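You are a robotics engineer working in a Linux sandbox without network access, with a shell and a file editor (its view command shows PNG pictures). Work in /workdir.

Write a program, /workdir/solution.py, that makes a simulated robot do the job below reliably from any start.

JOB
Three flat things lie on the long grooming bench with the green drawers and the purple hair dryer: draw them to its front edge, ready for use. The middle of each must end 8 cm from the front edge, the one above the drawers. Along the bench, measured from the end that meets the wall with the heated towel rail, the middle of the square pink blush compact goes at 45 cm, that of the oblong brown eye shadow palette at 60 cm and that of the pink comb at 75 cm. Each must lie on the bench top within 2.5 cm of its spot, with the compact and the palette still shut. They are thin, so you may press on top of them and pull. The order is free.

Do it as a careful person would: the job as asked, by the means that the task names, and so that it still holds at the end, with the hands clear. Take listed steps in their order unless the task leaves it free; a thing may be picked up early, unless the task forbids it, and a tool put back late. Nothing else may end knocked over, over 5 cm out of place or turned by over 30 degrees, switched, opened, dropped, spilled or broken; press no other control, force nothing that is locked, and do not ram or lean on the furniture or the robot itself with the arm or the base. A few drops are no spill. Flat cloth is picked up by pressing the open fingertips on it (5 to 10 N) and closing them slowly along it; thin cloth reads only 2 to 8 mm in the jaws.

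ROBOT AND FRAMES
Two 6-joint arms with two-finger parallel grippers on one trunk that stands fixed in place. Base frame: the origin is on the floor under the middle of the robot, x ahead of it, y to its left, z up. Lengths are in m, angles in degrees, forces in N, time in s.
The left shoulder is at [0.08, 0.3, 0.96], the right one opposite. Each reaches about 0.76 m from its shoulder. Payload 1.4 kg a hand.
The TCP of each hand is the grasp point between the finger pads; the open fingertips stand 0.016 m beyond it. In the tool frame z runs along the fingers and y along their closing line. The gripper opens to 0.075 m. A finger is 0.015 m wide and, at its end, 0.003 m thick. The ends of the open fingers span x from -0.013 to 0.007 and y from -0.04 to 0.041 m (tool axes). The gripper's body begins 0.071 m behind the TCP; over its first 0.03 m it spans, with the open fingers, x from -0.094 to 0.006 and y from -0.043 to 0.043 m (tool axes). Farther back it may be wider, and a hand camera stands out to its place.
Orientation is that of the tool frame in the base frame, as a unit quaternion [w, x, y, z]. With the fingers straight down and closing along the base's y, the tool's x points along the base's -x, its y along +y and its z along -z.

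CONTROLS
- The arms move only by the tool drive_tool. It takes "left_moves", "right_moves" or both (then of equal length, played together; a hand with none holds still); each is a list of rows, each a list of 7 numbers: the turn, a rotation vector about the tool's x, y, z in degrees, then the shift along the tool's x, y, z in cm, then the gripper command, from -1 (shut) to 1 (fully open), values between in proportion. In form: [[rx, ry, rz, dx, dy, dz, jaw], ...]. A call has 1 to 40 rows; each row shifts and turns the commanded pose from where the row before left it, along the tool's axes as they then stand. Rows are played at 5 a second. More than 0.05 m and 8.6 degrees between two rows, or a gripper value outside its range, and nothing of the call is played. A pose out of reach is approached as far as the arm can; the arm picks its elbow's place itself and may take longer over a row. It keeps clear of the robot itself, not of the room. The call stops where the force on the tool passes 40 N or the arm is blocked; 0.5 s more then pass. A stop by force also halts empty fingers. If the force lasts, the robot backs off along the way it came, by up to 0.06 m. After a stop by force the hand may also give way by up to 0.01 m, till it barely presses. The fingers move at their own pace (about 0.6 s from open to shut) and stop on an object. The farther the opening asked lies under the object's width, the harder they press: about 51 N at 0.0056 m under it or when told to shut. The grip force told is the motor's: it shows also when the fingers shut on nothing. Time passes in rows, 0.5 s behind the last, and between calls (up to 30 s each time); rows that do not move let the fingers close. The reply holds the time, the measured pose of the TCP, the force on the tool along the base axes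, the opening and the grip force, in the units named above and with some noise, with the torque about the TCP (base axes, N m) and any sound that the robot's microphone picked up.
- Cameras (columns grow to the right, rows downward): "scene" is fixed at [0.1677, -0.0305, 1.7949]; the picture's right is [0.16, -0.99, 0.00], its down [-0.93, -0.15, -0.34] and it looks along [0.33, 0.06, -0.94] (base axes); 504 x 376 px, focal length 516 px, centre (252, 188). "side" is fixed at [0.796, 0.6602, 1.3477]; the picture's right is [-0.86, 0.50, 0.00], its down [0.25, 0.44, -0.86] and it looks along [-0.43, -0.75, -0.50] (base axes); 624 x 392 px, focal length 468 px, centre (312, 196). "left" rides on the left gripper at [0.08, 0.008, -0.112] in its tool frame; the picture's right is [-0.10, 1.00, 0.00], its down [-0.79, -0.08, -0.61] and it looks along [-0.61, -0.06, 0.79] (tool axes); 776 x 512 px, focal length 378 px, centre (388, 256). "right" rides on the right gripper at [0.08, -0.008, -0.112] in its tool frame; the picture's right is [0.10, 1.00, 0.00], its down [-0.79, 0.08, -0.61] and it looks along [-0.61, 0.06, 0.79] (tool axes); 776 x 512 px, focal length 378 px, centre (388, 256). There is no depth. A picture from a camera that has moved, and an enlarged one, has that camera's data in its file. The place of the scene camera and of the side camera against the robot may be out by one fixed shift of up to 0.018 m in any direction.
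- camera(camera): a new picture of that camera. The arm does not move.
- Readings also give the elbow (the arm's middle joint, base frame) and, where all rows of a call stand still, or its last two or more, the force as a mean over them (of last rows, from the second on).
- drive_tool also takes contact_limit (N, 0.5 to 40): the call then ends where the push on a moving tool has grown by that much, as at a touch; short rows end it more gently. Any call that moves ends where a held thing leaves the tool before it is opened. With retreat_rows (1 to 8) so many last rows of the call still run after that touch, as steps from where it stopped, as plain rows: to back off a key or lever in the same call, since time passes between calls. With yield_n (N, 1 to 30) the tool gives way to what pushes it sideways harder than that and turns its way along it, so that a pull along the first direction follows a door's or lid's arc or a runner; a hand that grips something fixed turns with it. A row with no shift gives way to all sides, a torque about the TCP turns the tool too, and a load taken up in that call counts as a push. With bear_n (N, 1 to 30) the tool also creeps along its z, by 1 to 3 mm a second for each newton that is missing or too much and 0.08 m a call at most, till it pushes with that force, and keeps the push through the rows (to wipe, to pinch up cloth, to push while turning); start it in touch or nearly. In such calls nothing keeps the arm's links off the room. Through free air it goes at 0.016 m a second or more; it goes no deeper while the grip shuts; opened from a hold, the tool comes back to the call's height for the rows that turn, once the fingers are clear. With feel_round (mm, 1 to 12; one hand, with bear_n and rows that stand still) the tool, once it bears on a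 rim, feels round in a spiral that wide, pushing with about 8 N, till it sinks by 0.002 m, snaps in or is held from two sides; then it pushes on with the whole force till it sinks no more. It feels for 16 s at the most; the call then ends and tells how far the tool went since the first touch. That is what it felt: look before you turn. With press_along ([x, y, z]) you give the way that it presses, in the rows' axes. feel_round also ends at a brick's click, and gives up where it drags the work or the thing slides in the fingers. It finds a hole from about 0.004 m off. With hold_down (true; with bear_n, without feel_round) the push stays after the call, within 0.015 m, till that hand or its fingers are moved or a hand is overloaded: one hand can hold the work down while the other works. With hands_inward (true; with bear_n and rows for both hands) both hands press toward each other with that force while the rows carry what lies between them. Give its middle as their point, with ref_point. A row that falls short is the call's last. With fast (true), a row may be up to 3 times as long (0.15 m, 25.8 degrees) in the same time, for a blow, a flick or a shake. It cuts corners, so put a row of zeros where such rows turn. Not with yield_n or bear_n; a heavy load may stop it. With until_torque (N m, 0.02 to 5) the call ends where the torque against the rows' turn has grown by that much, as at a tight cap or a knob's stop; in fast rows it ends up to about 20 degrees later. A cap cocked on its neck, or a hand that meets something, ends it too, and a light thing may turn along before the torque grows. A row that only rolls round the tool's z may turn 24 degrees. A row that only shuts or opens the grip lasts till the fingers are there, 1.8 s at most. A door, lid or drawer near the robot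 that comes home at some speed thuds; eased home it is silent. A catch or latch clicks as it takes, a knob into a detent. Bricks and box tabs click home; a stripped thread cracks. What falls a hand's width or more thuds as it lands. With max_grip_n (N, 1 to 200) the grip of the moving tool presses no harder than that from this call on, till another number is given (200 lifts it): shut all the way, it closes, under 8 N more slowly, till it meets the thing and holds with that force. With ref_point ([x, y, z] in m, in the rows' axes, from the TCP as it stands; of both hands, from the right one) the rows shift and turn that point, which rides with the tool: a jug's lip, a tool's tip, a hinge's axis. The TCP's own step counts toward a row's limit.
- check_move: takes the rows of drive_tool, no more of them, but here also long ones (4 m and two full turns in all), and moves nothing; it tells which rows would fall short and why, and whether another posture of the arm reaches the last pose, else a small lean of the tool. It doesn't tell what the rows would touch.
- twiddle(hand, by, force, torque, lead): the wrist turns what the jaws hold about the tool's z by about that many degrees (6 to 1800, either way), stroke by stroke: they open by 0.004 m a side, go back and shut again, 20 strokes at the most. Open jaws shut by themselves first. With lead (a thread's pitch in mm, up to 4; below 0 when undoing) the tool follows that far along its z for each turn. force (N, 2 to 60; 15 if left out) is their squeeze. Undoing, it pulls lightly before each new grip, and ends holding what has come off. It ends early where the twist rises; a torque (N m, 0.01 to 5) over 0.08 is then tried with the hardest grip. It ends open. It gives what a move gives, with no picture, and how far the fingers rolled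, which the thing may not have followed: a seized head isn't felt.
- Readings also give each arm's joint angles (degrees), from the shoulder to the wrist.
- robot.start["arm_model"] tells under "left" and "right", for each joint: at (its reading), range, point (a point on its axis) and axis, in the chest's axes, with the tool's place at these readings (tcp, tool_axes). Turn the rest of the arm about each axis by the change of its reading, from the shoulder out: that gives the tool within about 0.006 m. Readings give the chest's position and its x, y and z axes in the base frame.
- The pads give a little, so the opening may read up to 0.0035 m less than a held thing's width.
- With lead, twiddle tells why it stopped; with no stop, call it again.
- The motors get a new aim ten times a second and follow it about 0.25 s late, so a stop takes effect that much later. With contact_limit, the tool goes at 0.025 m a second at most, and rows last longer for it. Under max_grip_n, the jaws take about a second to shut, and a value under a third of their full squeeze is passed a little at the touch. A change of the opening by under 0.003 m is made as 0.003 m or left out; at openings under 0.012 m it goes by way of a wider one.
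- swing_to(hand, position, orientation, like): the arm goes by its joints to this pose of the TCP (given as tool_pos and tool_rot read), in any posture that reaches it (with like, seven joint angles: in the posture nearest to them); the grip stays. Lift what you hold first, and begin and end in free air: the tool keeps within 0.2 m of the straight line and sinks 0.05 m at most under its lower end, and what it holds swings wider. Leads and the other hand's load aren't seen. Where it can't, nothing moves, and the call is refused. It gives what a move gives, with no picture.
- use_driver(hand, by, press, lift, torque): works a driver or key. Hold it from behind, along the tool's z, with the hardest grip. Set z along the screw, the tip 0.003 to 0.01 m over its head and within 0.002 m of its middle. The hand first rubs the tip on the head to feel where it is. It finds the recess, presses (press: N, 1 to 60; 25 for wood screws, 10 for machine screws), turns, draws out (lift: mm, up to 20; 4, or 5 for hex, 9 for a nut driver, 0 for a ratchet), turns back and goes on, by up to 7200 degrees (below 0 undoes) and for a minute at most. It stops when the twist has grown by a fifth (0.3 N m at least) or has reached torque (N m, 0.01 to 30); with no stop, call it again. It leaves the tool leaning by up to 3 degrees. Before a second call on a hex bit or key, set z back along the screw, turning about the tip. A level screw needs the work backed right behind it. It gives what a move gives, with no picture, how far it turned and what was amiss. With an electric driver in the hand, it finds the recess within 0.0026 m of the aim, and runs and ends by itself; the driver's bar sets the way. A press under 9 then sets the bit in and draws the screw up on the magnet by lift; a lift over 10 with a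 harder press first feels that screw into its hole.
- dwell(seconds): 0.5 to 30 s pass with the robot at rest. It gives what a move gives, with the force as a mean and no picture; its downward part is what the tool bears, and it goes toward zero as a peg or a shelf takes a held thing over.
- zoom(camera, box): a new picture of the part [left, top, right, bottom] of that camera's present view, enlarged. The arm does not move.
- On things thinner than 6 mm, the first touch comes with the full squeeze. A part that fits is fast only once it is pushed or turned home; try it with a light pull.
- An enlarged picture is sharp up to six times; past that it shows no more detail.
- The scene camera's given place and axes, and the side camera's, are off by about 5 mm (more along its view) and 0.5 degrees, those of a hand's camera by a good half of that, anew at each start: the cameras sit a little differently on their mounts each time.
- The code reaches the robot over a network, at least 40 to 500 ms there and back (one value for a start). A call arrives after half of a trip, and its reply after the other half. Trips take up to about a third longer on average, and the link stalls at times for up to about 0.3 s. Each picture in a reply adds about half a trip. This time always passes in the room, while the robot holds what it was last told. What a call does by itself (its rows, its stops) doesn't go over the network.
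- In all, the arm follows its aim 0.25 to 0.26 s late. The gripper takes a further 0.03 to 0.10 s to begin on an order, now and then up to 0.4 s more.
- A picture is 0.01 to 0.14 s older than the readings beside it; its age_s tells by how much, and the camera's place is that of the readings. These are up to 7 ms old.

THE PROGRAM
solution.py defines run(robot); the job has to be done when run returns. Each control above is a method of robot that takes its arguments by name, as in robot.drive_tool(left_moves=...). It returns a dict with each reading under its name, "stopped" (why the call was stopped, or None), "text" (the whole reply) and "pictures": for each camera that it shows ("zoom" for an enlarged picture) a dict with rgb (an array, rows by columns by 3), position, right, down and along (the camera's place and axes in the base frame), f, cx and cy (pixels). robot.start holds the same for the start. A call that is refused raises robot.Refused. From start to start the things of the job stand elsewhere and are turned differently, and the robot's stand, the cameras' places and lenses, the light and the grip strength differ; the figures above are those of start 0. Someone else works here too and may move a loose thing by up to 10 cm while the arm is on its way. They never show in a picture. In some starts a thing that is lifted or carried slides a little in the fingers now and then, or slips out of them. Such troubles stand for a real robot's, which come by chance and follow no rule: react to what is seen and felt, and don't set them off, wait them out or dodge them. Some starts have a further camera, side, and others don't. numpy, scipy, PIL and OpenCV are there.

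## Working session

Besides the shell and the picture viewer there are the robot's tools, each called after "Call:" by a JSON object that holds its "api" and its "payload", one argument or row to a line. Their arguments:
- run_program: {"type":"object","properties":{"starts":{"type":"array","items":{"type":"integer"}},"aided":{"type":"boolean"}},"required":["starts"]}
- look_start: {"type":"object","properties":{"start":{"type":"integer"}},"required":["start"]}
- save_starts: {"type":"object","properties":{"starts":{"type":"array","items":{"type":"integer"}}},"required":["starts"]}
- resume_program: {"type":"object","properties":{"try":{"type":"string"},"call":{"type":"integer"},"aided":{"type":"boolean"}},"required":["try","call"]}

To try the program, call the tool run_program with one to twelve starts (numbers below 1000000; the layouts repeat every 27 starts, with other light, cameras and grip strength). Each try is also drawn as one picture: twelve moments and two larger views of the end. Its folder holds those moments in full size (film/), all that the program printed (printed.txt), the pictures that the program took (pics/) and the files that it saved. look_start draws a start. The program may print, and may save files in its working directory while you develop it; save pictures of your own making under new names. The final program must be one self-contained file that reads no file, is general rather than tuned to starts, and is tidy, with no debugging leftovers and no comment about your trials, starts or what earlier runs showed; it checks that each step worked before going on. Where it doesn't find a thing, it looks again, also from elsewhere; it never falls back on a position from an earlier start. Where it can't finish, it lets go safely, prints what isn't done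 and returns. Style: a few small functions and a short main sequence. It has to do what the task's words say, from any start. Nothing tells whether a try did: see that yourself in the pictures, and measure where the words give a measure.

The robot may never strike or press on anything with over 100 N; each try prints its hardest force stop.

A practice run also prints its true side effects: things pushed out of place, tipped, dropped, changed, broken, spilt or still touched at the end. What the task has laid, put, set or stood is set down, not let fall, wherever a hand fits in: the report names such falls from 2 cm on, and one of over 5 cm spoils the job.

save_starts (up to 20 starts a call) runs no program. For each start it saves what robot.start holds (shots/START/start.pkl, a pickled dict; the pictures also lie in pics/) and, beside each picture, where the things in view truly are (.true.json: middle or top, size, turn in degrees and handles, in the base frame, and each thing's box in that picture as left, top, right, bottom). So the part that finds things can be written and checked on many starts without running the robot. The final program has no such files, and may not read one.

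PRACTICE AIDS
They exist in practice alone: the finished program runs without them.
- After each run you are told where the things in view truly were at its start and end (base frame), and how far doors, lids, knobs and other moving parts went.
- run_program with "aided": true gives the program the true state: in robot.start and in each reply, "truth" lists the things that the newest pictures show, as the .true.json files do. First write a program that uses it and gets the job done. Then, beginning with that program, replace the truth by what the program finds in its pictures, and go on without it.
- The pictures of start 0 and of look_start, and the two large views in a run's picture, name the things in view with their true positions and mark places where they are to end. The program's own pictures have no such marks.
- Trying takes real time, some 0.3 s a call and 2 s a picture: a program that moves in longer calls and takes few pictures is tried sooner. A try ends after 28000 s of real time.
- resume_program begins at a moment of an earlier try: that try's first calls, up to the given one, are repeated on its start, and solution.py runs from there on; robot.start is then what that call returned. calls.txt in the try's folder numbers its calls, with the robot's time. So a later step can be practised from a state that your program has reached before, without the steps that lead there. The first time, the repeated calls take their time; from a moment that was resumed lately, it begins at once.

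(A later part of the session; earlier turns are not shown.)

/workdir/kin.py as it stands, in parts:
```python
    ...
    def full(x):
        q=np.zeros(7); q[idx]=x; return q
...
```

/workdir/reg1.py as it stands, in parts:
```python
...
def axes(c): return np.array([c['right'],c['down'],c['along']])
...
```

View /workdir/view/a.png

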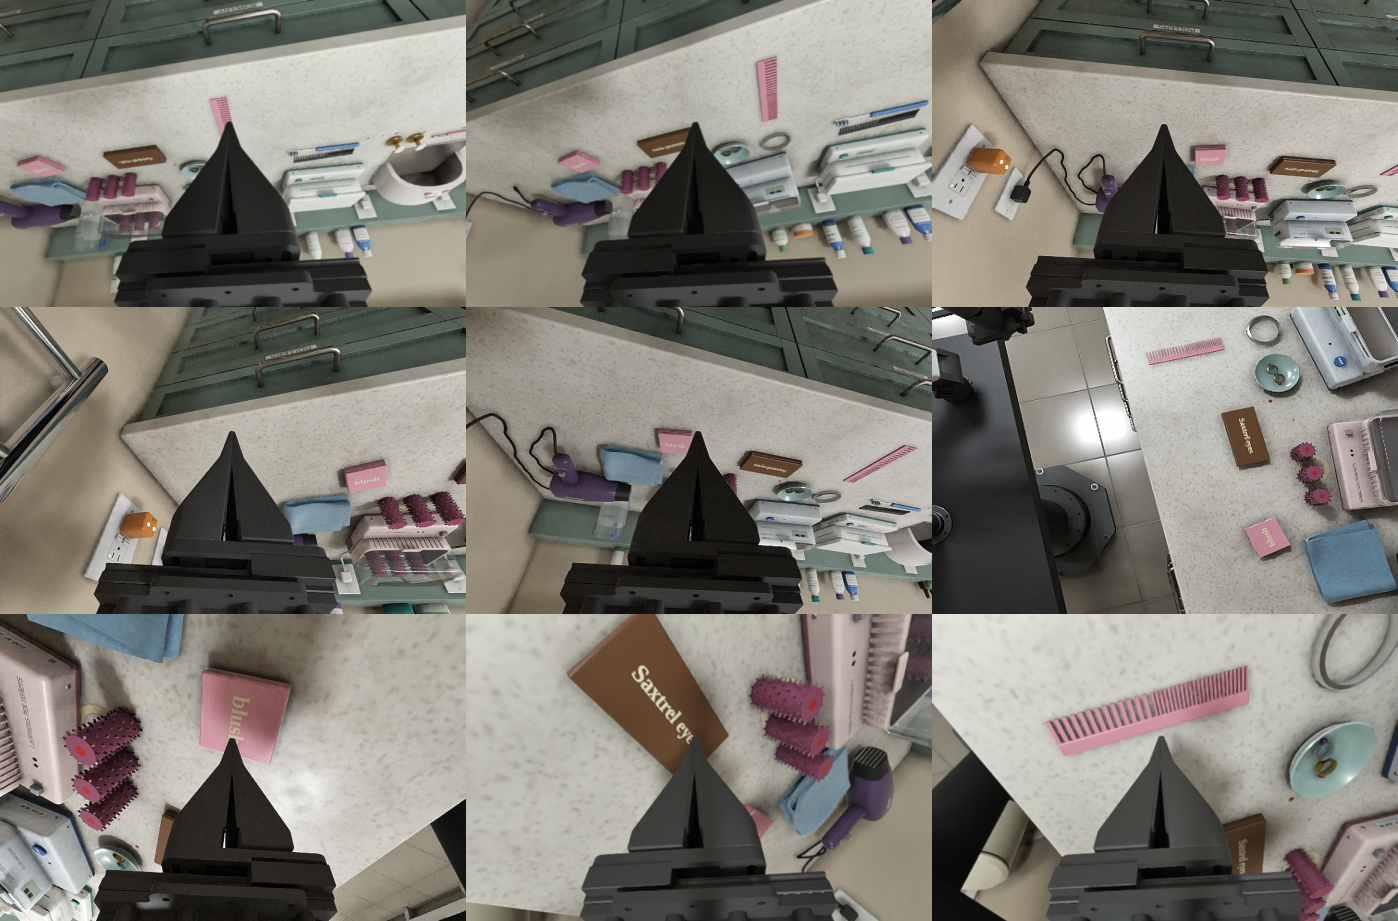

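Call:
{"api": "run_program", "payload": {
  "starts": [6,8,14,16,18,20,31],
  "aided": true
}}

```text
start 6: the program ran to its end; ended at 45 s after 34 calls; force stops 0; side effects: none; picture: runs/009_start6/film.png
truly, at the start (base frame, m): blush compact middle [0.609, -0.044, 0.885], turned 7.0 degrees; brown eye shadow palette middle [0.6, 0.119, 0.884], turned -90.0 degrees; pink comb middle [0.552, 0.263, 0.882], turned -180.0 degrees; clips drawer middle [0.595, -0.281, 0.752], slid to 0.0 (shut 0.0, open 0.39); combs drawer middle [0.595, 0.328, 0.752], slid to 0.0 (shut 0.0, open 0.39); outlet tester middle [0.49, -0.561, 0.999], turned -180.0 degrees; brown eye shadow palette lid middle [0.6, 0.119, 0.892], turned to -0.0 degrees (shut 0.0, open 125.0); bench outlet test button middle [0.499, -0.583, 1.021], slid to -0.0 (shut 0.0, open 0.003); blush compact lid middle [0.609, -0.044, 0.894], turned to -0.0 degrees (shut 0.0, open 125.0); silver bangle middle [0.71, 0.28, 0.885], turned 180.0 degrees; silver ring with a purple stone middle [0.701, 0.184, 0.887], turned -170.0 degrees; rollers drawer middle [0.594, -0.281, 0.589], slid to 0.0 (shut 0.0, open 0.39); jewelry drawer middle [0.594, 0.328, 0.589], slid to 0.0 (shut 0.0, open 0.39); ring dish middle [0.705, 0.17, 0.89], turned -180.0 degrees; blue washcloth middle [0.726, -0.266, 0.892], its own corners [[0.796, -0.201, 0.883], [0.787, -0.195, 0.888], [0.781, -0.189, 0.894], [0.794, -0.211, 0.899]], 28% lying open; gold ring with a red stone middle [0.709, 0.156, 0.887], turned -10.0 degrees
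truly, at the end (base frame, m): blush compact middle [0.609, -0.044, 0.885], turned 7.0 degrees; brown eye shadow palette middle [0.6, 0.119, 0.884], turned -90.0 degrees; pink comb middle [0.552, 0.263, 0.882], turned -180.0 degrees; outlet tester middle [0.49, -0.561, 0.999], turned -180.0 degrees; bench outlet reset button middle [0.482, -0.583, 1.021], slid to -0.0 (shut 0.0, open 0.003); bench outlet test button middle [0.499, -0.583, 1.021], slid to -0.0 (shut 0.0, open 0.003); brown eye shadow palette lid middle [0.6, 0.119, 0.892], turned to -0.0 degrees (shut 0.0, open 125.0)
truly, parts that move: clips drawer slides from 0 (shut) to 390 (open) mm: 0 at the start, 0 to 0 on the way, 0 at the end; combs drawer slides from 0 (shut) to 390 (open) mm: 0 at the start, 0 to 0 on the way, 0 at the end; brown eye shadow palette lid turns from 0 (shut) to 125 (open) degrees: -0 at the start, -0 to -0 on the way, -0 at the end; bench outlet test button slides from 0 (shut) to 3 (open) mm: -0 at the start, -0 to -0 on the way, -0 at the end; blush compact lid turns from 0 (shut) to 125 (open) degrees: -0 at the start, -0 to -0 on the way, -0 at the end; rollers drawer slides from 0 (shut) to 390 (open) mm: 0 at the start, 0 to 0 on the way, 0 at the end; jewelry drawer slides from 0 (shut) to 390 (open) mm: 0 at the start, 0 to 0 on the way, 0 at the end; hair dryer switch slides from 0 (shut) to 22 (open) mm: 0 at the start, 0 to 0 on the way, 0 at the end

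start 8: the program ran to its end; ended at 53 s after 34 calls; force stops 0; side effects: none; picture: runs/009_start8/film.png
truly, at the start (base frame, m): blush compact middle [0.592, -0.239, 0.885], turned 134.0 degrees; brown eye shadow palette middle [0.596, -0.073, 0.884], turned -90.0 degrees; pink comb middle [0.537, 0.222, 0.882], turned -180.0 degrees; blush compact lid middle [0.592, -0.239, 0.894], turned to -0.0 degrees (shut 0.0, open 125.0); combs drawer middle [0.595, 0.278, 0.752], slid to 0.0 (shut 0.0, open 0.39); clips drawer middle [0.595, -0.331, 0.752], slid to 0.0 (shut 0.0, open 0.39); brown eye shadow palette lid middle [0.596, -0.073, 0.892], turned to -0.0 degrees (shut 0.0, open 125.0); outlet tester middle [0.49, -0.611, 0.999], turned -180.0 degrees; silver bangle middle [0.71, 0.23, 0.885], turned 180.0 degrees; jewelry drawer middle [0.594, 0.278, 0.589], slid to 0.0 (shut 0.0, open 0.39); rollers drawer middle [0.594, -0.331, 0.589], slid to 0.0 (shut 0.0, open 0.39); hot roller middle [0.7, -0.17, 0.91], turned -180.0 degrees; blue washcloth middle [0.726, -0.316, 0.892], its own corners [[0.796, -0.251, 0.883], [0.787, -0.245, 0.888], [0.781, -0.239, 0.894], [0.794, -0.261, 0.899]], 28% lying open; silver ring with a purple stone middle [0.701, 0.134, 0.887], turned -170.0 degrees; hot roller middle [0.7, -0.12, 0.91], turned -180.0 degrees; ring dish middle [0.705, 0.12, 0.89], turned -180.0 degrees
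truly, at the end (base frame, m): blush compact middle [0.592, -0.239, 0.885], turned 134.0 degrees; brown eye shadow palette middle [0.596, -0.073, 0.884], turned -90.0 degrees; pink comb middle [0.537, 0.222, 0.882], turned -180.0 degrees; blush compact lid middle [0.592, -0.239, 0.894], turned to -0.0 degrees (shut 0.0, open 125.0); outlet tester middle [0.49, -0.611, 0.999], turned -180.0 degrees; bench outlet reset button middle [0.482, -0.633, 1.021], slid to -0.0 (shut 0.0, open 0.003); bench outlet test button middle [0.499, -0.633, 1.021], slid to -0.0 (shut 0.0, open 0.003)
truly, parts that move: blush compact lid turns from 0 (shut) to 125 (open) degrees: -0 at the start, -0 to -0 on the way, -0 at the end; combs drawer slides from 0 (shut) to 390 (open) mm: 0 at the start, 0 to 0 on the way, 0 at the end; clips drawer slides from 0 (shut) to 390 (open) mm: 0 at the start, 0 to 0 on the way, 0 at the end; brown eye shadow palette lid turns from 0 (shut) to 125 (open) degrees: -0 at the start, -0 to -0 on the way, -0 at the end; jewelry drawer slides from 0 (shut) to 390 (open) mm: 0 at the start, 0 to 0 on the way, 0 at the end; rollers drawer slides from 0 (shut) to 390 (open) mm: 0 at the start, 0 to 0 on the way, 0 at the end; bench outlet reset button slides from 0 (shut) to 3 (open) mm: -0 at the start, -0 to -0 on the way, -0 at the end; bench outlet test button slides from 0 (shut) to 3 (open) mm: -0 at the start, -0 to -0 on the way, -0 at the end

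start 14: the program ran to its end; ended at 50 s after 34 calls; force stops 0; side effects: none; picture: runs/009_start14/film.png
truly, at the start (base frame, m): blush compact middle [0.516, -0.226, 0.885], turned 85.0 degrees; brown eye shadow palette middle [0.536, -0.005, 0.884], turned -90.0 degrees; pink comb middle [0.514, 0.225, 0.882], turned -180.0 degrees; blush compact lid middle [0.516, -0.226, 0.894], turned to -0.0 degrees (shut 0.0, open 125.0); combs drawer middle [0.545, 0.228, 0.752], slid to 0.0 (shut 0.0, open 0.39); clips drawer middle [0.545, -0.381, 0.752], slid to 0.0 (shut 0.0, open 0.39); blue toothbrush middle [0.64, 0.399, 0.887], turned -92.0 degrees; hot roller middle [0.65, -0.22, 0.91], turned -180.0 degrees; hot roller middle [0.65, -0.17, 0.91], turned -180.0 degrees; silver bangle middle [0.66, 0.18, 0.885], turned 180.0 degrees; blue washcloth middle [0.676, -0.366, 0.892], its own corners [[0.746, -0.301, 0.883], [0.737, -0.295, 0.888], [0.731, -0.289, 0.894], [0.744, -0.311, 0.899]], 28% lying open; brown eye shadow palette lid middle [0.536, -0.005, 0.892], turned to -0.0 degrees (shut 0.0, open 125.0); jewelry drawer middle [0.544, 0.228, 0.589], slid to 0.0 (shut 0.0, open 0.39); rollers drawer middle [0.544, -0.381, 0.589], slid to 0.0 (shut 0.0, open 0.39); hot roller middle [0.65, -0.12, 0.91], turned -180.0 degrees; black comb middle [0.685, 0.41, 0.882], turned -87.0 degrees
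truly, at the end (base frame, m): blush compact middle [0.516, -0.226, 0.885], turned 85.0 degrees; brown eye shadow palette middle [0.536, -0.005, 0.884], turned -90.0 degrees; pink comb middle [0.514, 0.225, 0.882], turned -180.0 degrees; blush compact lid middle [0.516, -0.226, 0.894], turned to -0.0 degrees (shut 0.0, open 125.0); outlet tester middle [0.44, -0.661, 0.999], turned -180.0 degrees; combs drawer middle [0.545, 0.228, 0.752], slid to 0.0 (shut 0.0, open 0.39); clips drawer middle [0.545, -0.381, 0.752], slid to 0.0 (shut 0.0, open 0.39)
truly, parts that move: blush compact lid turns from 0 (shut) to 125 (open) degrees: -0 at the start, -0 to -0 on the way, -0 at the end; combs drawer slides from 0 (shut) to 390 (open) mm: 0 at the start, 0 to 0 on the way, 0 at the end; clips drawer slides from 0 (shut) to 390 (open) mm: 0 at the start, 0 to 0 on the way, 0 at the end; brown eye shadow palette lid turns from 0 (shut) to 125 (open) degrees: -0 at the start, -0 to -0 on the way, -0 at the end; jewelry drawer slides from 0 (shut) to 390 (open) mm: 0 at the start, 0 to 0 on the way, 0 at the end; rollers drawer slides from 0 (shut) to 390 (open) mm: 0 at the start, 0 to 0 on the way, 0 at the end; hair dryer switch slides from 0 (shut) to 22 (open) mm: 0 at the start, 0 to 0 on the way, 0 at the end; bench outlet reset button slides from 0 (shut) to 3 (open) mm: -0 at the start, -0 to -0 on the way, -0 at the end

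start 16: the program ran to its end; ended at 46 s after 34 calls; force stops 0; side effects: none; picture: runs/009_start16/film.png
truly, at the start (base frame, m): blush compact middle [0.533, -0.081, 0.885], turned -56.0 degrees; brown eye shadow palette middle [0.529, 0.043, 0.884], turned -90.0 degrees; pink comb middle [0.487, 0.351, 0.882], turned -180.0 degrees; clips drawer middle [0.545, -0.281, 0.752], slid to 0.0 (shut 0.0, open 0.39); combs drawer middle [0.545, 0.328, 0.752], slid to 0.0 (shut 0.0, open 0.39); blush compact lid middle [0.533, -0.081, 0.894], turned to -0.0 degrees (shut 0.0, open 125.0); outlet tester middle [0.44, -0.561, 0.999], turned -180.0 degrees; brown eye shadow palette lid middle [0.529, 0.043, 0.892], turned to -0.0 degrees (shut 0.0, open 125.0); silver bangle middle [0.66, 0.28, 0.885], turned 180.0 degrees; silver ring with a purple stone middle [0.651, 0.184, 0.887], turned -170.0 degrees; blue washcloth middle [0.676, -0.266, 0.892], its own corners [[0.746, -0.201, 0.883], [0.737, -0.195, 0.888], [0.731, -0.189, 0.894], [0.744, -0.211, 0.899]], 28% lying open; ring dish middle [0.655, 0.17, 0.89], turned -180.0 degrees; rollers drawer middle [0.544, -0.281, 0.589], slid to 0.0 (shut 0.0, open 0.39); jewelry drawer middle [0.544, 0.328, 0.589], slid to 0.0 (shut 0.0, open 0.39); gold ring with a red stone middle [0.659, 0.156, 0.887], turned -10.0 degrees; hot roller middle [0.65, -0.12, 0.91], turned -180.0 degrees
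truly, at the end (base frame, m): blush compact middle [0.533, -0.081, 0.885], turned -56.0 degrees; brown eye shadow palette middle [0.529, 0.043, 0.884], turned -90.0 degrees; pink comb middle [0.491, 0.266, 0.882], turned -178.0 degrees; outlet tester middle [0.44, -0.561, 0.999], turned -180.0 degrees; bench outlet reset button middle [0.432, -0.583, 1.021], slid to -0.0 (shut 0.0, open 0.003); bench outlet test button middle [0.449, -0.583, 1.021], slid to -0.0 (shut 0.0, open 0.003); blush compact lid middle [0.533, -0.081, 0.894], turned to -0.0 degrees (shut 0.0, open 125.0); brown eye shadow palette lid middle [0.529, 0.043, 0.892], turned to -0.0 degrees (shut 0.0, open 125.0); clips drawer middle [0.545, -0.281, 0.752], slid to 0.0 (shut 0.0, open 0.39); combs drawer middle [0.545, 0.328, 0.752], slid to 0.0 (shut 0.0, open 0.39); hair dryer plug middle [0.57, -0.571, 0.992], turned -180.0 degrees
truly, parts that move: clips drawer slides from 0 (shut) to 390 (open) mm: 0 at the start, 0 to 0 on the way, 0 at the end; combs drawer slides from 0 (shut) to 390 (open) mm: 0 at the start, 0 to 0 on the way, 0 at the end; blush compact lid turns from 0 (shut) to 125 (open) degrees: -0 at the start, -0 to -0 on the way, -0 at the end; brown eye shadow palette lid turns from 0 (shut) to 125 (open) degrees: -0 at the start, -0 to -0 on the way, -0 at the end; rollers drawer slides from 0 (shut) to 390 (open) mm: 0 at the start, 0 to 0 on the way, 0 at the end; jewelry drawer slides from 0 (shut) to 390 (open) mm: 0 at the start, 0 to 0 on the way, 0 at the end; hair dryer switch slides from 0 (shut) to 22 (open) mm: 0 at the start, 0 to 0 on the way, 0 at the end; bench outlet reset button slides from 0 (shut) to 3 (open) mm: -0 at the start, -0 to -0 on the way, -0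 at the end

start 18: the program ran to its end; ended at 47 s after 34 calls; force stops 0; side effects: none; picture: runs/009_start18/film.png
truly, at the start (base frame, m): blush compact middle [0.556, -0.153, 0.885], turned 132.0 degrees; brown eye shadow palette middle [0.586, 0.051, 0.884], turned -90.0 degrees; pink comb middle [0.573, 0.325, 0.882], turned -180.0 degrees; blush compact lid middle [0.556, -0.153, 0.894], turned to -0.0 degrees (shut 0.0, open 125.0); clips drawer middle [0.595, -0.281, 0.752], slid to 0.0 (shut 0.0, open 0.39); combs drawer middle [0.595, 0.328, 0.752], slid to 0.0 (shut 0.0, open 0.39); outlet tester middle [0.49, -0.561, 0.999], turned -180.0 degrees; brown eye shadow palette lid middle [0.586, 0.051, 0.892], turned to -0.0 degrees (shut 0.0, open 125.0); silver bangle middle [0.71, 0.28, 0.885], turned 180.0 degrees; silver ring with a purple stone middle [0.701, 0.184, 0.887], turned -170.0 degrees; rollers drawer middle [0.594, -0.281, 0.589], slid to 0.0 (shut 0.0, open 0.39); jewelry drawer middle [0.594, 0.328, 0.589], slid to 0.0 (shut 0.0, open 0.39); blue washcloth middle [0.726, -0.266, 0.892], its own corners [[0.796, -0.201, 0.883], [0.787, -0.195, 0.888], [0.781, -0.189, 0.894], [0.794, -0.211, 0.899]], 28% lying open; ring dish middle [0.705, 0.17, 0.89], turned -180.0 degrees; gold ring with a red stone middle [0.709, 0.156, 0.887], turned -10.0 degrees; hair dryer plug middle [0.62, -0.571, 0.992], turned -180.0 degrees
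truly, at the end (base frame, m): blush compact middle [0.556, -0.153, 0.885], turned 132.0 degrees; brown eye shadow palette middle [0.586, 0.051, 0.884], turned -90.0 degrees; pink comb middle [0.573, 0.325, 0.882], turned -180.0 degrees; outlet tester middle [0.49, -0.561, 0.999], turned -180.0 degrees; bench outlet reset button middle [0.482, -0.583, 1.021], slid to -0.0 (shut 0.0, open 0.003); blush compact lid middle [0.556, -0.153, 0.894], turned to -0.0 degrees (shut 0.0, open 125.0); bench outlet test button middle [0.499, -0.583, 1.021], slid to -0.0 (shut 0.0, open 0.003)
truly, parts that move: blush compact lid turns from 0 (shut) to 125 (open) degrees: -0 at the start, -0 to -0 on the way, -0 at the end; clips drawer slides from 0 (shut) to 390 (open) mm: 0 at the start, 0 to 0 on the way, 0 at the end; combs drawer slides from 0 (shut) to 390 (open) mm: 0 at the start, 0 to 0 on the way, 0 at the end; brown eye shadow palette lid turns from 0 (shut) to 125 (open) degrees: -0 at the start, -0 to -0 on the way, -0 at the end; rollers drawer slides from 0 (shut) to 390 (open) mm: 0 at the start, 0 to 0 on the way, 0 at the end; jewelry drawer slides from 0 (shut) to 390 (open) mm: 0 at the start, 0 to 0 on the way, 0 at the end; hair dryer switch slides from 0 (shut) to 22 (open) mm: 0 at the start, 0 to 0 on the way, 0 at the end; bench outlet reset button slides from 0 (shut) to 3 (open) mm: -0 at the start, -0 to -0 on the way, -0 at the end

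start 20: the program ran to its end; ended at 46 s after 34 calls; force stops 0; side effects: none; picture: runs/009_start20/film.png
truly, at the start (base frame, m): blush compact middle [0.542, -0.243, 0.885], turned 89.0 degrees; brown eye shadow palette middle [0.555, 0.011, 0.884], turned -90.0 degrees; pink comb middle [0.519, 0.213, 0.882], turned -180.0 degrees; blush compact lid middle [0.542, -0.243, 0.894], turned to -0.0 degrees (shut 0.0, open 125.0); combs drawer middle [0.545, 0.228, 0.752], slid to 0.0 (shut 0.0, open 0.39); clips drawer middle [0.545, -0.381, 0.752], slid to 0.0 (shut 0.0, open 0.39); blue toothbrush middle [0.64, 0.399, 0.887], turned -92.0 degrees; hot roller middle [0.65, -0.22, 0.91], turned -180.0 degrees; hot roller middle [0.65, -0.17, 0.91], turned -180.0 degrees; blue washcloth middle [0.676, -0.366, 0.892], its own corners [[0.746, -0.301, 0.883], [0.737, -0.295, 0.888], [0.731, -0.289, 0.894], [0.744, -0.311, 0.899]], 28% lying open; silver bangle middle [0.66, 0.18, 0.885], turned 180.0 degrees; brown eye shadow palette lid middle [0.555, 0.011, 0.892], turned to -0.0 degrees (shut 0.0, open 125.0); jewelry drawer middle [0.544, 0.228, 0.589], slid to 0.0 (shut 0.0, open 0.39); rollers drawer middle [0.544, -0.381, 0.589], slid to 0.0 (shut 0.0, open 0.39); hot roller middle [0.65, -0.12, 0.91], turned -180.0 degrees; outlet tester middle [0.44, -0.661, 0.999], turned -180.0 degrees
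truly, at the end (base frame, m): blush compact middle [0.542, -0.243, 0.885], turned 89.0 degrees; brown eye shadow palette middle [0.555, 0.011, 0.884], turned -90.0 degrees; pink comb middle [0.519, 0.213, 0.882], turned -180.0 degrees; blush compact lid middle [0.542, -0.243, 0.894], turned to -0.0 degrees (shut 0.0, open 125.0); outlet tester middle [0.44, -0.661, 0.999], turned -180.0 degrees; combs drawer middle [0.545, 0.228, 0.752], slid to 0.0 (shut 0.0, open 0.39); clips drawer middle [0.545, -0.381, 0.752], slid to 0.0 (shut 0.0, open 0.39)
truly, parts that move: blush compact lid turns from 0 (shut) to 125 (open) degrees: -0 at the start, -0 to -0 on the way, -0 at the end; combs drawer slides from 0 (shut) to 390 (open) mm: 0 at the start, 0 to 0 on the way, 0 at the end; clips drawer slides from 0 (shut) to 390 (open) mm: 0 at the start, 0 to 0 on the way, 0 at the end; brown eye shadow palette lid turns from 0 (shut) to 125 (open) degrees: -0 at the start, -0 to -0 on the way, -0 at the end; jewelry drawer slides from 0 (shut) to 390 (open) mm: 0 at the start, 0 to 0 on the way, 0 at the end; rollers drawer slides from 0 (shut) to 390 (open) mm: 0 at the start, 0 to 0 on the way, 0 at the end; hair dryer switch slides from 0 (shut) to 22 (open) mm: 0 at the start, 0 to 0 on the way, 0 at the end; bench outlet reset button slides from 0 (shut) to 3 (open) mm: -0 at the start, -0 to -0 on the way, -0 at the end

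start 31: the program ran to its end; ended at 52 s after 34 calls; force stops 0; side effects: none; picture: runs/009_start31/film.png
truly, at the start (base frame, m): blush compact middle [0.559, -0.127, 0.885], turned -37.0 degrees; grooming bench top [0.7, 0.632, 0.88], turned -180.0 degrees; brown eye shadow palette middle [0.611, 0.087, 0.884], turned -90.0 degrees; pink comb middle [0.582, 0.33, 0.882], turned -180.0 degrees; blush compact lid middle [0.559, -0.127, 0.894], turned to -0.0 degrees (shut 0.0, open 125.0); clips drawer middle [0.595, -0.281, 0.752], slid to 0.0 (shut 0.0, open 0.39); combs drawer middle [0.595, 0.328, 0.752], slid to 0.0 (shut 0.0, open 0.39); outlet tester middle [0.49, -0.561, 0.999], turned -180.0 degrees; brown eye shadow palette lid middle [0.611, 0.087, 0.892], turned to -0.0 degrees (shut 0.0, open 125.0); silver bangle middle [0.71, 0.28, 0.885], turned 180.0 degrees; silver ring with a purple stone middle [0.701, 0.184, 0.887], turned -170.0 degrees; rollers drawer middle [0.594, -0.281, 0.589], slid to 0.0 (shut 0.0, open 0.39); jewelry drawer middle [0.594, 0.328, 0.589], slid to 0.0 (shut 0.0, open 0.39); blue washcloth middle [0.726, -0.266, 0.892], its own corners [[0.796, -0.201, 0.883], [0.787, -0.195, 0.888], [0.781, -0.189, 0.894], [0.794, -0.211, 0.899]], 28% lying open; ring dish middle [0.705, 0.17, 0.89], turned -180.0 degrees; gold ring with a red stone middle [0.709, 0.156, 0.887], turned -10.0 degrees
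truly, at the end (base frame, m): blush compact middle [0.559, -0.127, 0.885], turned -37.0 degrees; grooming bench top [0.7, 0.632, 0.88], turned -180.0 degrees; brown eye shadow palette middle [0.611, 0.087, 0.884], turned -90.0 degrees; pink comb middle [0.582, 0.33, 0.882], turned -180.0 degrees; outlet tester middle [0.49, -0.561, 0.999], turned -180.0 degrees; bench outlet reset button middle [0.482, -0.583, 1.021], slid to -0.0 (shut 0.0, open 0.003); bench outlet test button middle [0.499, -0.583, 1.021], slid to -0.0 (shut 0.0, open 0.003); blush compact lid middle [0.559, -0.127, 0.894], turned to -0.0 degrees (shut 0.0, open 125.0)
truly, parts that move: blush compact lid turns from 0 (shut) to 125 (open) degrees: -0 at the start, -0 to -0 on the way, -0 at the end; clips drawer slides from 0 (shut) to 390 (open) mm: 0 at the start, 0 to 0 on the way, 0 at the end; combs drawer slides from 0 (shut) to 390 (open) mm: 0 at the start, 0 to 0 on the way, 0 at the end; brown eye shadow palette lid turns from 0 (shut) to 125 (open) degrees: -0 at the start, -0 to -0 on the way, -0 at the end; rollers drawer slides from 0 (shut) to 390 (open) mm: 0 at the start, 0 to 0 on the way, 0 at the end; jewelry drawer slides from 0 (shut) to 390 (open) mm: 0 at the start, 0 to 0 on the way, 0 at the end; hair dryer switch slides from 0 (shut) to 22 (open) mm: 0 at the start, 0 to 0 on the way, 0 at the end; bench outlet reset button slides from 0 (shut) to 3 (open) mm: -0 at the start, -0 to -0 on the way, -0 at the end
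```

```bash
cd /workdir
cat > vis.py <<'E'
import itertools
import cv2, numpy as np
from scipy.optimize import least_squares
from scipy.spatial.transform import Rotation as Rot
BENCH_Z=0.88
CELL=0.001
XS=np.arange(0.25,0.85,CELL); YS=np.arange(-0.85,0.6,CELL)
class View:
    def __init__(s,pic,tip=None):
        s.rgb=pic['rgb']; s.f=pic['f']; s.c=np.array([pic['cx'],pic['cy']])
        s.pos0=np.array(pic['position']); s.axes0=Rot.from_matrix(np.array([pic['right'],pic['down'],pic['along']])).as_matrix()
        s.pivot=s.pos0 if tip is None else tip
        s.doubt=np.repeat([0.011,np.radians(0.5)] if tip is None else [0.005,np.radians(4)],3)
        s.correct(np.zeros(6))
    def correct(s,e):
        s.error=np.array(e); T=Rot.from_rotvec(s.error[3:]).as_matrix()
        s.pos=s.pivot+e[:3]+T@(s.pos0-s.pivot); s.axes=s.axes0@T.T
    def project(s,P):
        d=(P-s.pos)@s.axes.T
        return d[...,:2]/np.maximum(d[...,2:],1e-3)*s.f+s.c
    def cast(s,uv,z=BENCH_Z):
        r=np.c_[(uv-s.c)/s.f,np.ones(len(uv))]@s.axes
        return s.pos+r*((z-s.pos[2])/r[:,2:])
    def plan(s,z=BENCH_Z):
        G=np.stack(np.broadcast_arrays(XS[:,None],YS[None,:],z),-1)
        uv=(s.project(G)-0.5).astype(np.float32)
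        return cv2.remap(s.rgb,uv,None,cv2.INTER_LINEAR).astype(np.float32)
def blur(a,s): return cv2.GaussianBlur(a,(0,0),s)
def speckle(v):
    g=v.plan().mean(2); L=np.log(g+4)
    ok=cv2.erode((g>40).astype(np.uint8),np.ones((15,15),np.uint8))
    return blur(L,1.2)-blur(L,6),ok
def marks(v):
    t,ok=speckle(v)
    k,d=cv2.SIFT_create().detectAndCompute(np.clip(128+900*t,0,255).astype(np.uint8),ok)
    p=np.array([q.pt for q in k])
    return v.project(np.c_[XS[0]+p[:,1]*CELL,YS[0]+p[:,0]*CELL,np.full(len(p),BENCH_Z)]),d
def match(a,b):
    (ua,da),(ub,db)=a.marks,b.marks
    pa,pb=a.cast(ua),b.cast(ub)
    near=(np.linalg.norm(pa[:,None,:2].astype('f4')-pb[None,:,:2].astype('f4'),axis=2)<0.15).astype(np.uint8)
    m=[(k[0].queryIdx,k[0].trainIdx) for k in cv2.BFMatcher().knnMatch(da,db,2,mask=near) if len(k)==2 and k[0].distance<0.8*k[1].distance]
    if len(m)<12: return None
    i,j=np.array(m).T
    H,inl=cv2.findHomography(pa[i,:2],pb[j,:2],cv2.RANSAC,0.0015)
    inl=inl.ravel()>0
    return (ua[i[inl]],ub[j[inl]]) if inl.sum()>=12 else None
def adjust(free,links):
    def res(x):
        for v,e in zip(free,x.reshape(-1,6)): v.correct(e)
        return np.concatenate([v.error/v.doubt for v in free]+[(a.project(b.cast(ub))-ua).ravel() for a,b,ua,ub in links])
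    r=least_squares(res,np.concatenate([v.error for v in free]),x_scale=0.01)
    return res(r.x)[6*len(free):]
def mosaic(zs):
    return dict(zs[0],rgb=np.vstack([np.hstack([zs[0]['rgb'],zs[1]['rgb']]),np.hstack([zs[2]['rgb'],zs[3]['rgb']])]))
E
cat > ev1.py <<'E'
import pickle,glob,time
from vis import *
np.set_printoptions(precision=1,suppress=True,linewidth=170)
out={}
for f in sorted(glob.glob('runs/00[89]_*/log.pkl')):
    log=pickle.load(open(f,'rb')); t=time.time()
    V={'S':View(mosaic([log['zoom%d'%i] for i in range(4)]))}
    for k,p in log.items():
        if k[:4] in('left','righ','hove'): V[k]=View(p,p['tcp']+p['R'][:,2]*0.016)
    for v in V.values(): v.marks=marks(v)
    sv=[k for k in V if k[0]!='h']; links=[]; ns=[]
    for a,b in itertools.combinations(sv,2):
        m=match(V[b],V[a]); ns.append(0 if m is None else len(m[0]))
        if m: links.append((V[b],V[a],*m))
    r=adjust([V[k] for k in sv],links)
    print(f,ns,r.std().round(2),round(time.time()-t,1))
    for k in V:
        n=''
        if k[0]=='h':
            m=match(V[k],V['S'])
            if m: r=adjust([V[k]],[(V[k],V['S'],*m)]); n=(len(m[0]),float(r.std().round(2)))
        if k in('S','left1','right1') or k[0]=='h': print('  ',k[:12].ljust(12),V[k].error[:3]*1000,np.degrees(V[k].error[3:]),n)
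    out[f]=(V,log['truth'],log['scene'])
pickle.dump(out,open('ev1.pkl','wb'))
E
python3 ev1.py
```

```text
runs/008_start3/log.pkl [119, 227, 270, 270, 328, 298, 32, 0, 54, 80, 35, 98, 250, 318, 205] 0.34 5.7
   S            [ 7.2  4.8 -4.2] [-0.1 -0.1  0.5] 
   left1        [0.4 3.9 1. ] [ 2.8 -0.2 -1.9] 
   right1       [-2.9 -1.8 -4.6] [-0.9  2.8 -1. ] 
   hover blush  [-0.5 -5.5 -6.5] [-1.8  2.8 -0.8] (114, 0.64)
   hover brown  [ 1.4 -8.4  0.7] [ 2.9 -1.6 -1.4] (96, 0.42)
   hover pink c [ 3.5 -5.5  0.6] [ 2.3 -0.6 -2.4] (109, 0.38)
runs/009_start14/log.pkl [298, 555, 393, 266, 480, 461, 114, 32, 197, 252, 165, 348, 594, 535, 301] 0.28 5.7
   S            [-4.8  5.1 -7.6] [ 0.2 -0.4 -0.3] 
   left1        [-1.   0.4  1.5] [-0.8  0.6  2.1] 
   right1       [ 1.  -1.2 -0.5] [ 1.2 -0.6  0.1] 
   hover blush  [ 1.3 -1.4 -0.6] [ 1.3 -0.1  0.1] (96, 0.56)
   hover brown  [ 1.4 -2.3 -1.7] [0.3 0.2 0.3] (81, 0.3)
   hover pink c [ 3.5 -0.8  2.3] [0.3 0.5 2.1] (108, 0.4)
runs/009_start16/log.pkl [603, 886, 387, 370, 541, 681, 150, 57, 263, 379, 325, 611, 575, 725, 493] 0.22 5.8
   S            [11.5 14.1  5. ] [-0.3 -0.2  0.6] 
   left1        [1.  2.7 4.7] [ 0.2 -0.5 -1.2] 
   right1       [-3.1 -0.8 -9.1] [ 1.7  6.2 -3.2] 
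   hover blush  [ -3.2 -17.9 -13.5] [-1.9  5.9 -3.2] (121, 0.46)
   hover brown  [ 0.9 -2.7  1.5] [ 0.4 -0.1 -1.3] (200, 0.3)
   hover pink c [ 3.3 -0.9  2.7] [-0.3 -0.2 -1.3] (115, 0.25)
runs/009_start18/log.pkl [161, 298, 451, 353, 641, 141, 43, 19, 89, 105, 80, 180, 307, 472, 330] 0.29 5.2
   S            [  4.7   7.5 -12.6] [0.3 0.6 0.3] 
   left1        [0.3 3.5 2.3] [ 2.2 -1.2 -2.7] 
   right1       [-1.9 -0.7 -3.1] [-0.8  3.1  1. ] 
   hover blush  [ 0.6 -3.9 -4.4] [-2.1  2.7  1.2] (127, 0.42)
   hover brown  [-0.2 -9.1  1.8] [ 1.8 -1.6 -2.7] (129, 0.6)
   hover pink c [ 3.3 -5.4  1.3] [ 1.5 -0.9 -3.2] (69, 0.59)
runs/009_start20/log.pkl [252, 387, 155, 170, 219, 267, 41, 13, 64, 78, 67, 143, 298, 272, 165] 0.36 5.4
   S            [13.9 -2.  -3.2] [-0.1 -0.3 -0.4] 
   left1        [-2.4  1.6 -2.5] [-1.2  1.8 -0.8] 
   right1       [ 0.1 -2.7 -3.2] [-1.5  2.   1.6] 
   hover blush  [ 2.   0.4 -2.8] [-2.1  2.4  2. ] (108, 0.63)
   hover brown  [ 3.9  6.  -6.8] [ 0.6  1.9 -0.8] (147, 0.48)
   hover pink c [ 2.9  4.3 -4.1] [-0.4  1.9 -0.6] (98, 0.39)
runs/009_start31/log.pkl [406, 635, 385, 299, 529, 523, 34, 16, 71, 102, 86, 226, 355, 479, 322] 0.26 5.8
   S            [ 12.  -18.1  -8.1] [ 0.1 -0.   0.2] 
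   left1        [-0.6  3.1 -5.1] [ 4.   0.7 -1.2] 
   right1       [-2.4 -0.1  1.7] [2.5 0.9 1.3] 
   hover blush  [  4.8 -12.7  -1. ] [1.7 2.4 1.2] (72, 0.41)
   hover brown  [ 8.3 -4.  -0.6] [ 4.8 -0.9 -0.9] (132, 0.53)
   hover pink c [ 6.2 -4.  -0.2] [ 3.9  0.9 -1.9] (102, 0.52)
runs/009_start6/log.pkl [42, 63, 92, 84, 109, 109, 24, 0, 35, 45, 22, 66, 155, 204, 175] 0.4 4.1
   S            [-2.9  5.5 -3.2] [ 0.3  0.1 -0.1] 
   left1        [-0.7 -1.4 -0.5] [-0.8  1.4 -4.1] 
   right1       [ 0.5 -0.6 -0. ] [-0.5  0.6 -0.5] 
   hover blush  [ 0.2 -1.7 -4.2] [-0.9  1.1 -0.5] (40, 0.72)
   hover brown  [ 1.8  0.5 -5.1] [ 1.1  2.2 -3.8] (36, 0.54)
   hover pink c [ 3.8 -1.  -0.5] [-0.7  2.5 -4. ] (16, 0.75)
runs/009_start8/log.pkl [310, 475, 386, 225, 497, 696, 198, 45, 268, 367, 260, 531, 396, 635, 337] 0.29 5.8
   S            [ 8.6 -1.5 -2.3] [ 0.3 -0.4  0.3] 
   left1        [-0.1  0.8 -1.8] [-0.2  2.  -0.2] 
   right1       [-1.3 -2.3 -1.7] [ 0.4  0.3 -2.4] 
   hover blush  [ 2.8 -0.7 -2. ] [-0.1  0.5 -2.2] (43, 0.74)
   hover brown  [ 2.4 -0.2 -3.2] [ 0.   0.6 -2.3] (62, 0.53)
   hover pink c [-3.5  3.8 -3.1] [ 1.   2.3 -0.3] (118, 0.4)
```

```bash
cd /workdir; cat > ev2.py <<'E'
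import pickle
from vis import *
out=pickle.load(open('ev1.pkl','rb'))
V,T,sc=out['runs/009_start6/log.pkl']
rows=[]
for k in ['S','right1','hover pink comb']:
    p=V[k].plan(); t,ok=speckle(V[k])
    rows.append(np.hstack([p[50:500,200:1300],np.dstack([np.clip(128+900*t*ok,0,255)]*3)[50:500,200:1300]]))
cv2.imwrite('view/a.png',cv2.resize(np.vstack(rows)[...,::-1].astype(np.uint8),None,fx=.75,fy=.75,interpolation=cv2.INTER_AREA))
E
python3 ev2.py
cat > col.py <<'E'
import pickle,json,numpy as np,cv2,os
np.set_printoptions(precision=2,suppress=True,linewidth=170)
from vis import *
R={}
for s in range(40):
    d=pickle.load(open(f'shots/{s}/start.pkl','rb')); p=d['pictures']['scene']; v=View(p); rgb=p['rgb'].astype(float)
    pl=v.plan(); st=pl[(XS>0.42)&(XS<0.6)][:,(YS>-0.2)&(YS<0.3)].reshape(-1,3); w=np.median(st[st.mean(1)>40],0)
    R.setdefault('bench',[]).append(w)
    for t in json.load(open(f'shots/{s}/pics/000_scene.true.json'))['things']:
        if 'box' in t and t['name'] in('pink comb','brown eye shadow palette lid','blush compact lid','hot roller'):
            l,u,r,b=t['box']; px=rgb[max(u,0):b,max(l,0):r].reshape(-1,3)
            q=np.log((px+4)/(w+4)); f=np.c_[q[:,0]-q[:,1],q[:,2]-q[:,1],q[:,0]]; f=f[f[:,0]>0.12]
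            if len(f)>30: R.setdefault(t['name'],[]).append(np.median(f,0))
for k,a in R.items(): print(k,len(a),*np.percentile(a,[0,10,50,90,100],axis=0))
E
python3 col.py
```

```text
bench 40 [137. 135. 136.] [162.2 162.7 154.9] [176. 171. 164.] [199.2 190.9 180.5] [232. 223. 216.]
pink comb 40 [ 0.18  0.07 -0.41] [ 0.21  0.08 -0.15] [ 0.25  0.09 -0.  ] [0.3  0.1  0.04] [0.32 0.12 0.08]
brown eye shadow palette lid 40 [ 0.23 -0.34 -0.74] [ 0.3  -0.31 -0.68] [ 0.32 -0.3  -0.66] [ 0.34 -0.28 -0.61] [ 0.36 -0.16 -0.5 ]
blush compact lid 40 [ 0.26  0.1  -0.03] [ 0.26  0.11 -0.01] [0.28 0.12 0.02] [0.3  0.12 0.04] [0.33 0.13 0.08]
hot roller 38 [ 0.47  0.22 -0.76] [ 0.49  0.25 -0.73] [ 0.52  0.27 -0.64] [ 0.55  0.29 -0.53] [ 0.56  0.3  -0.43]
```

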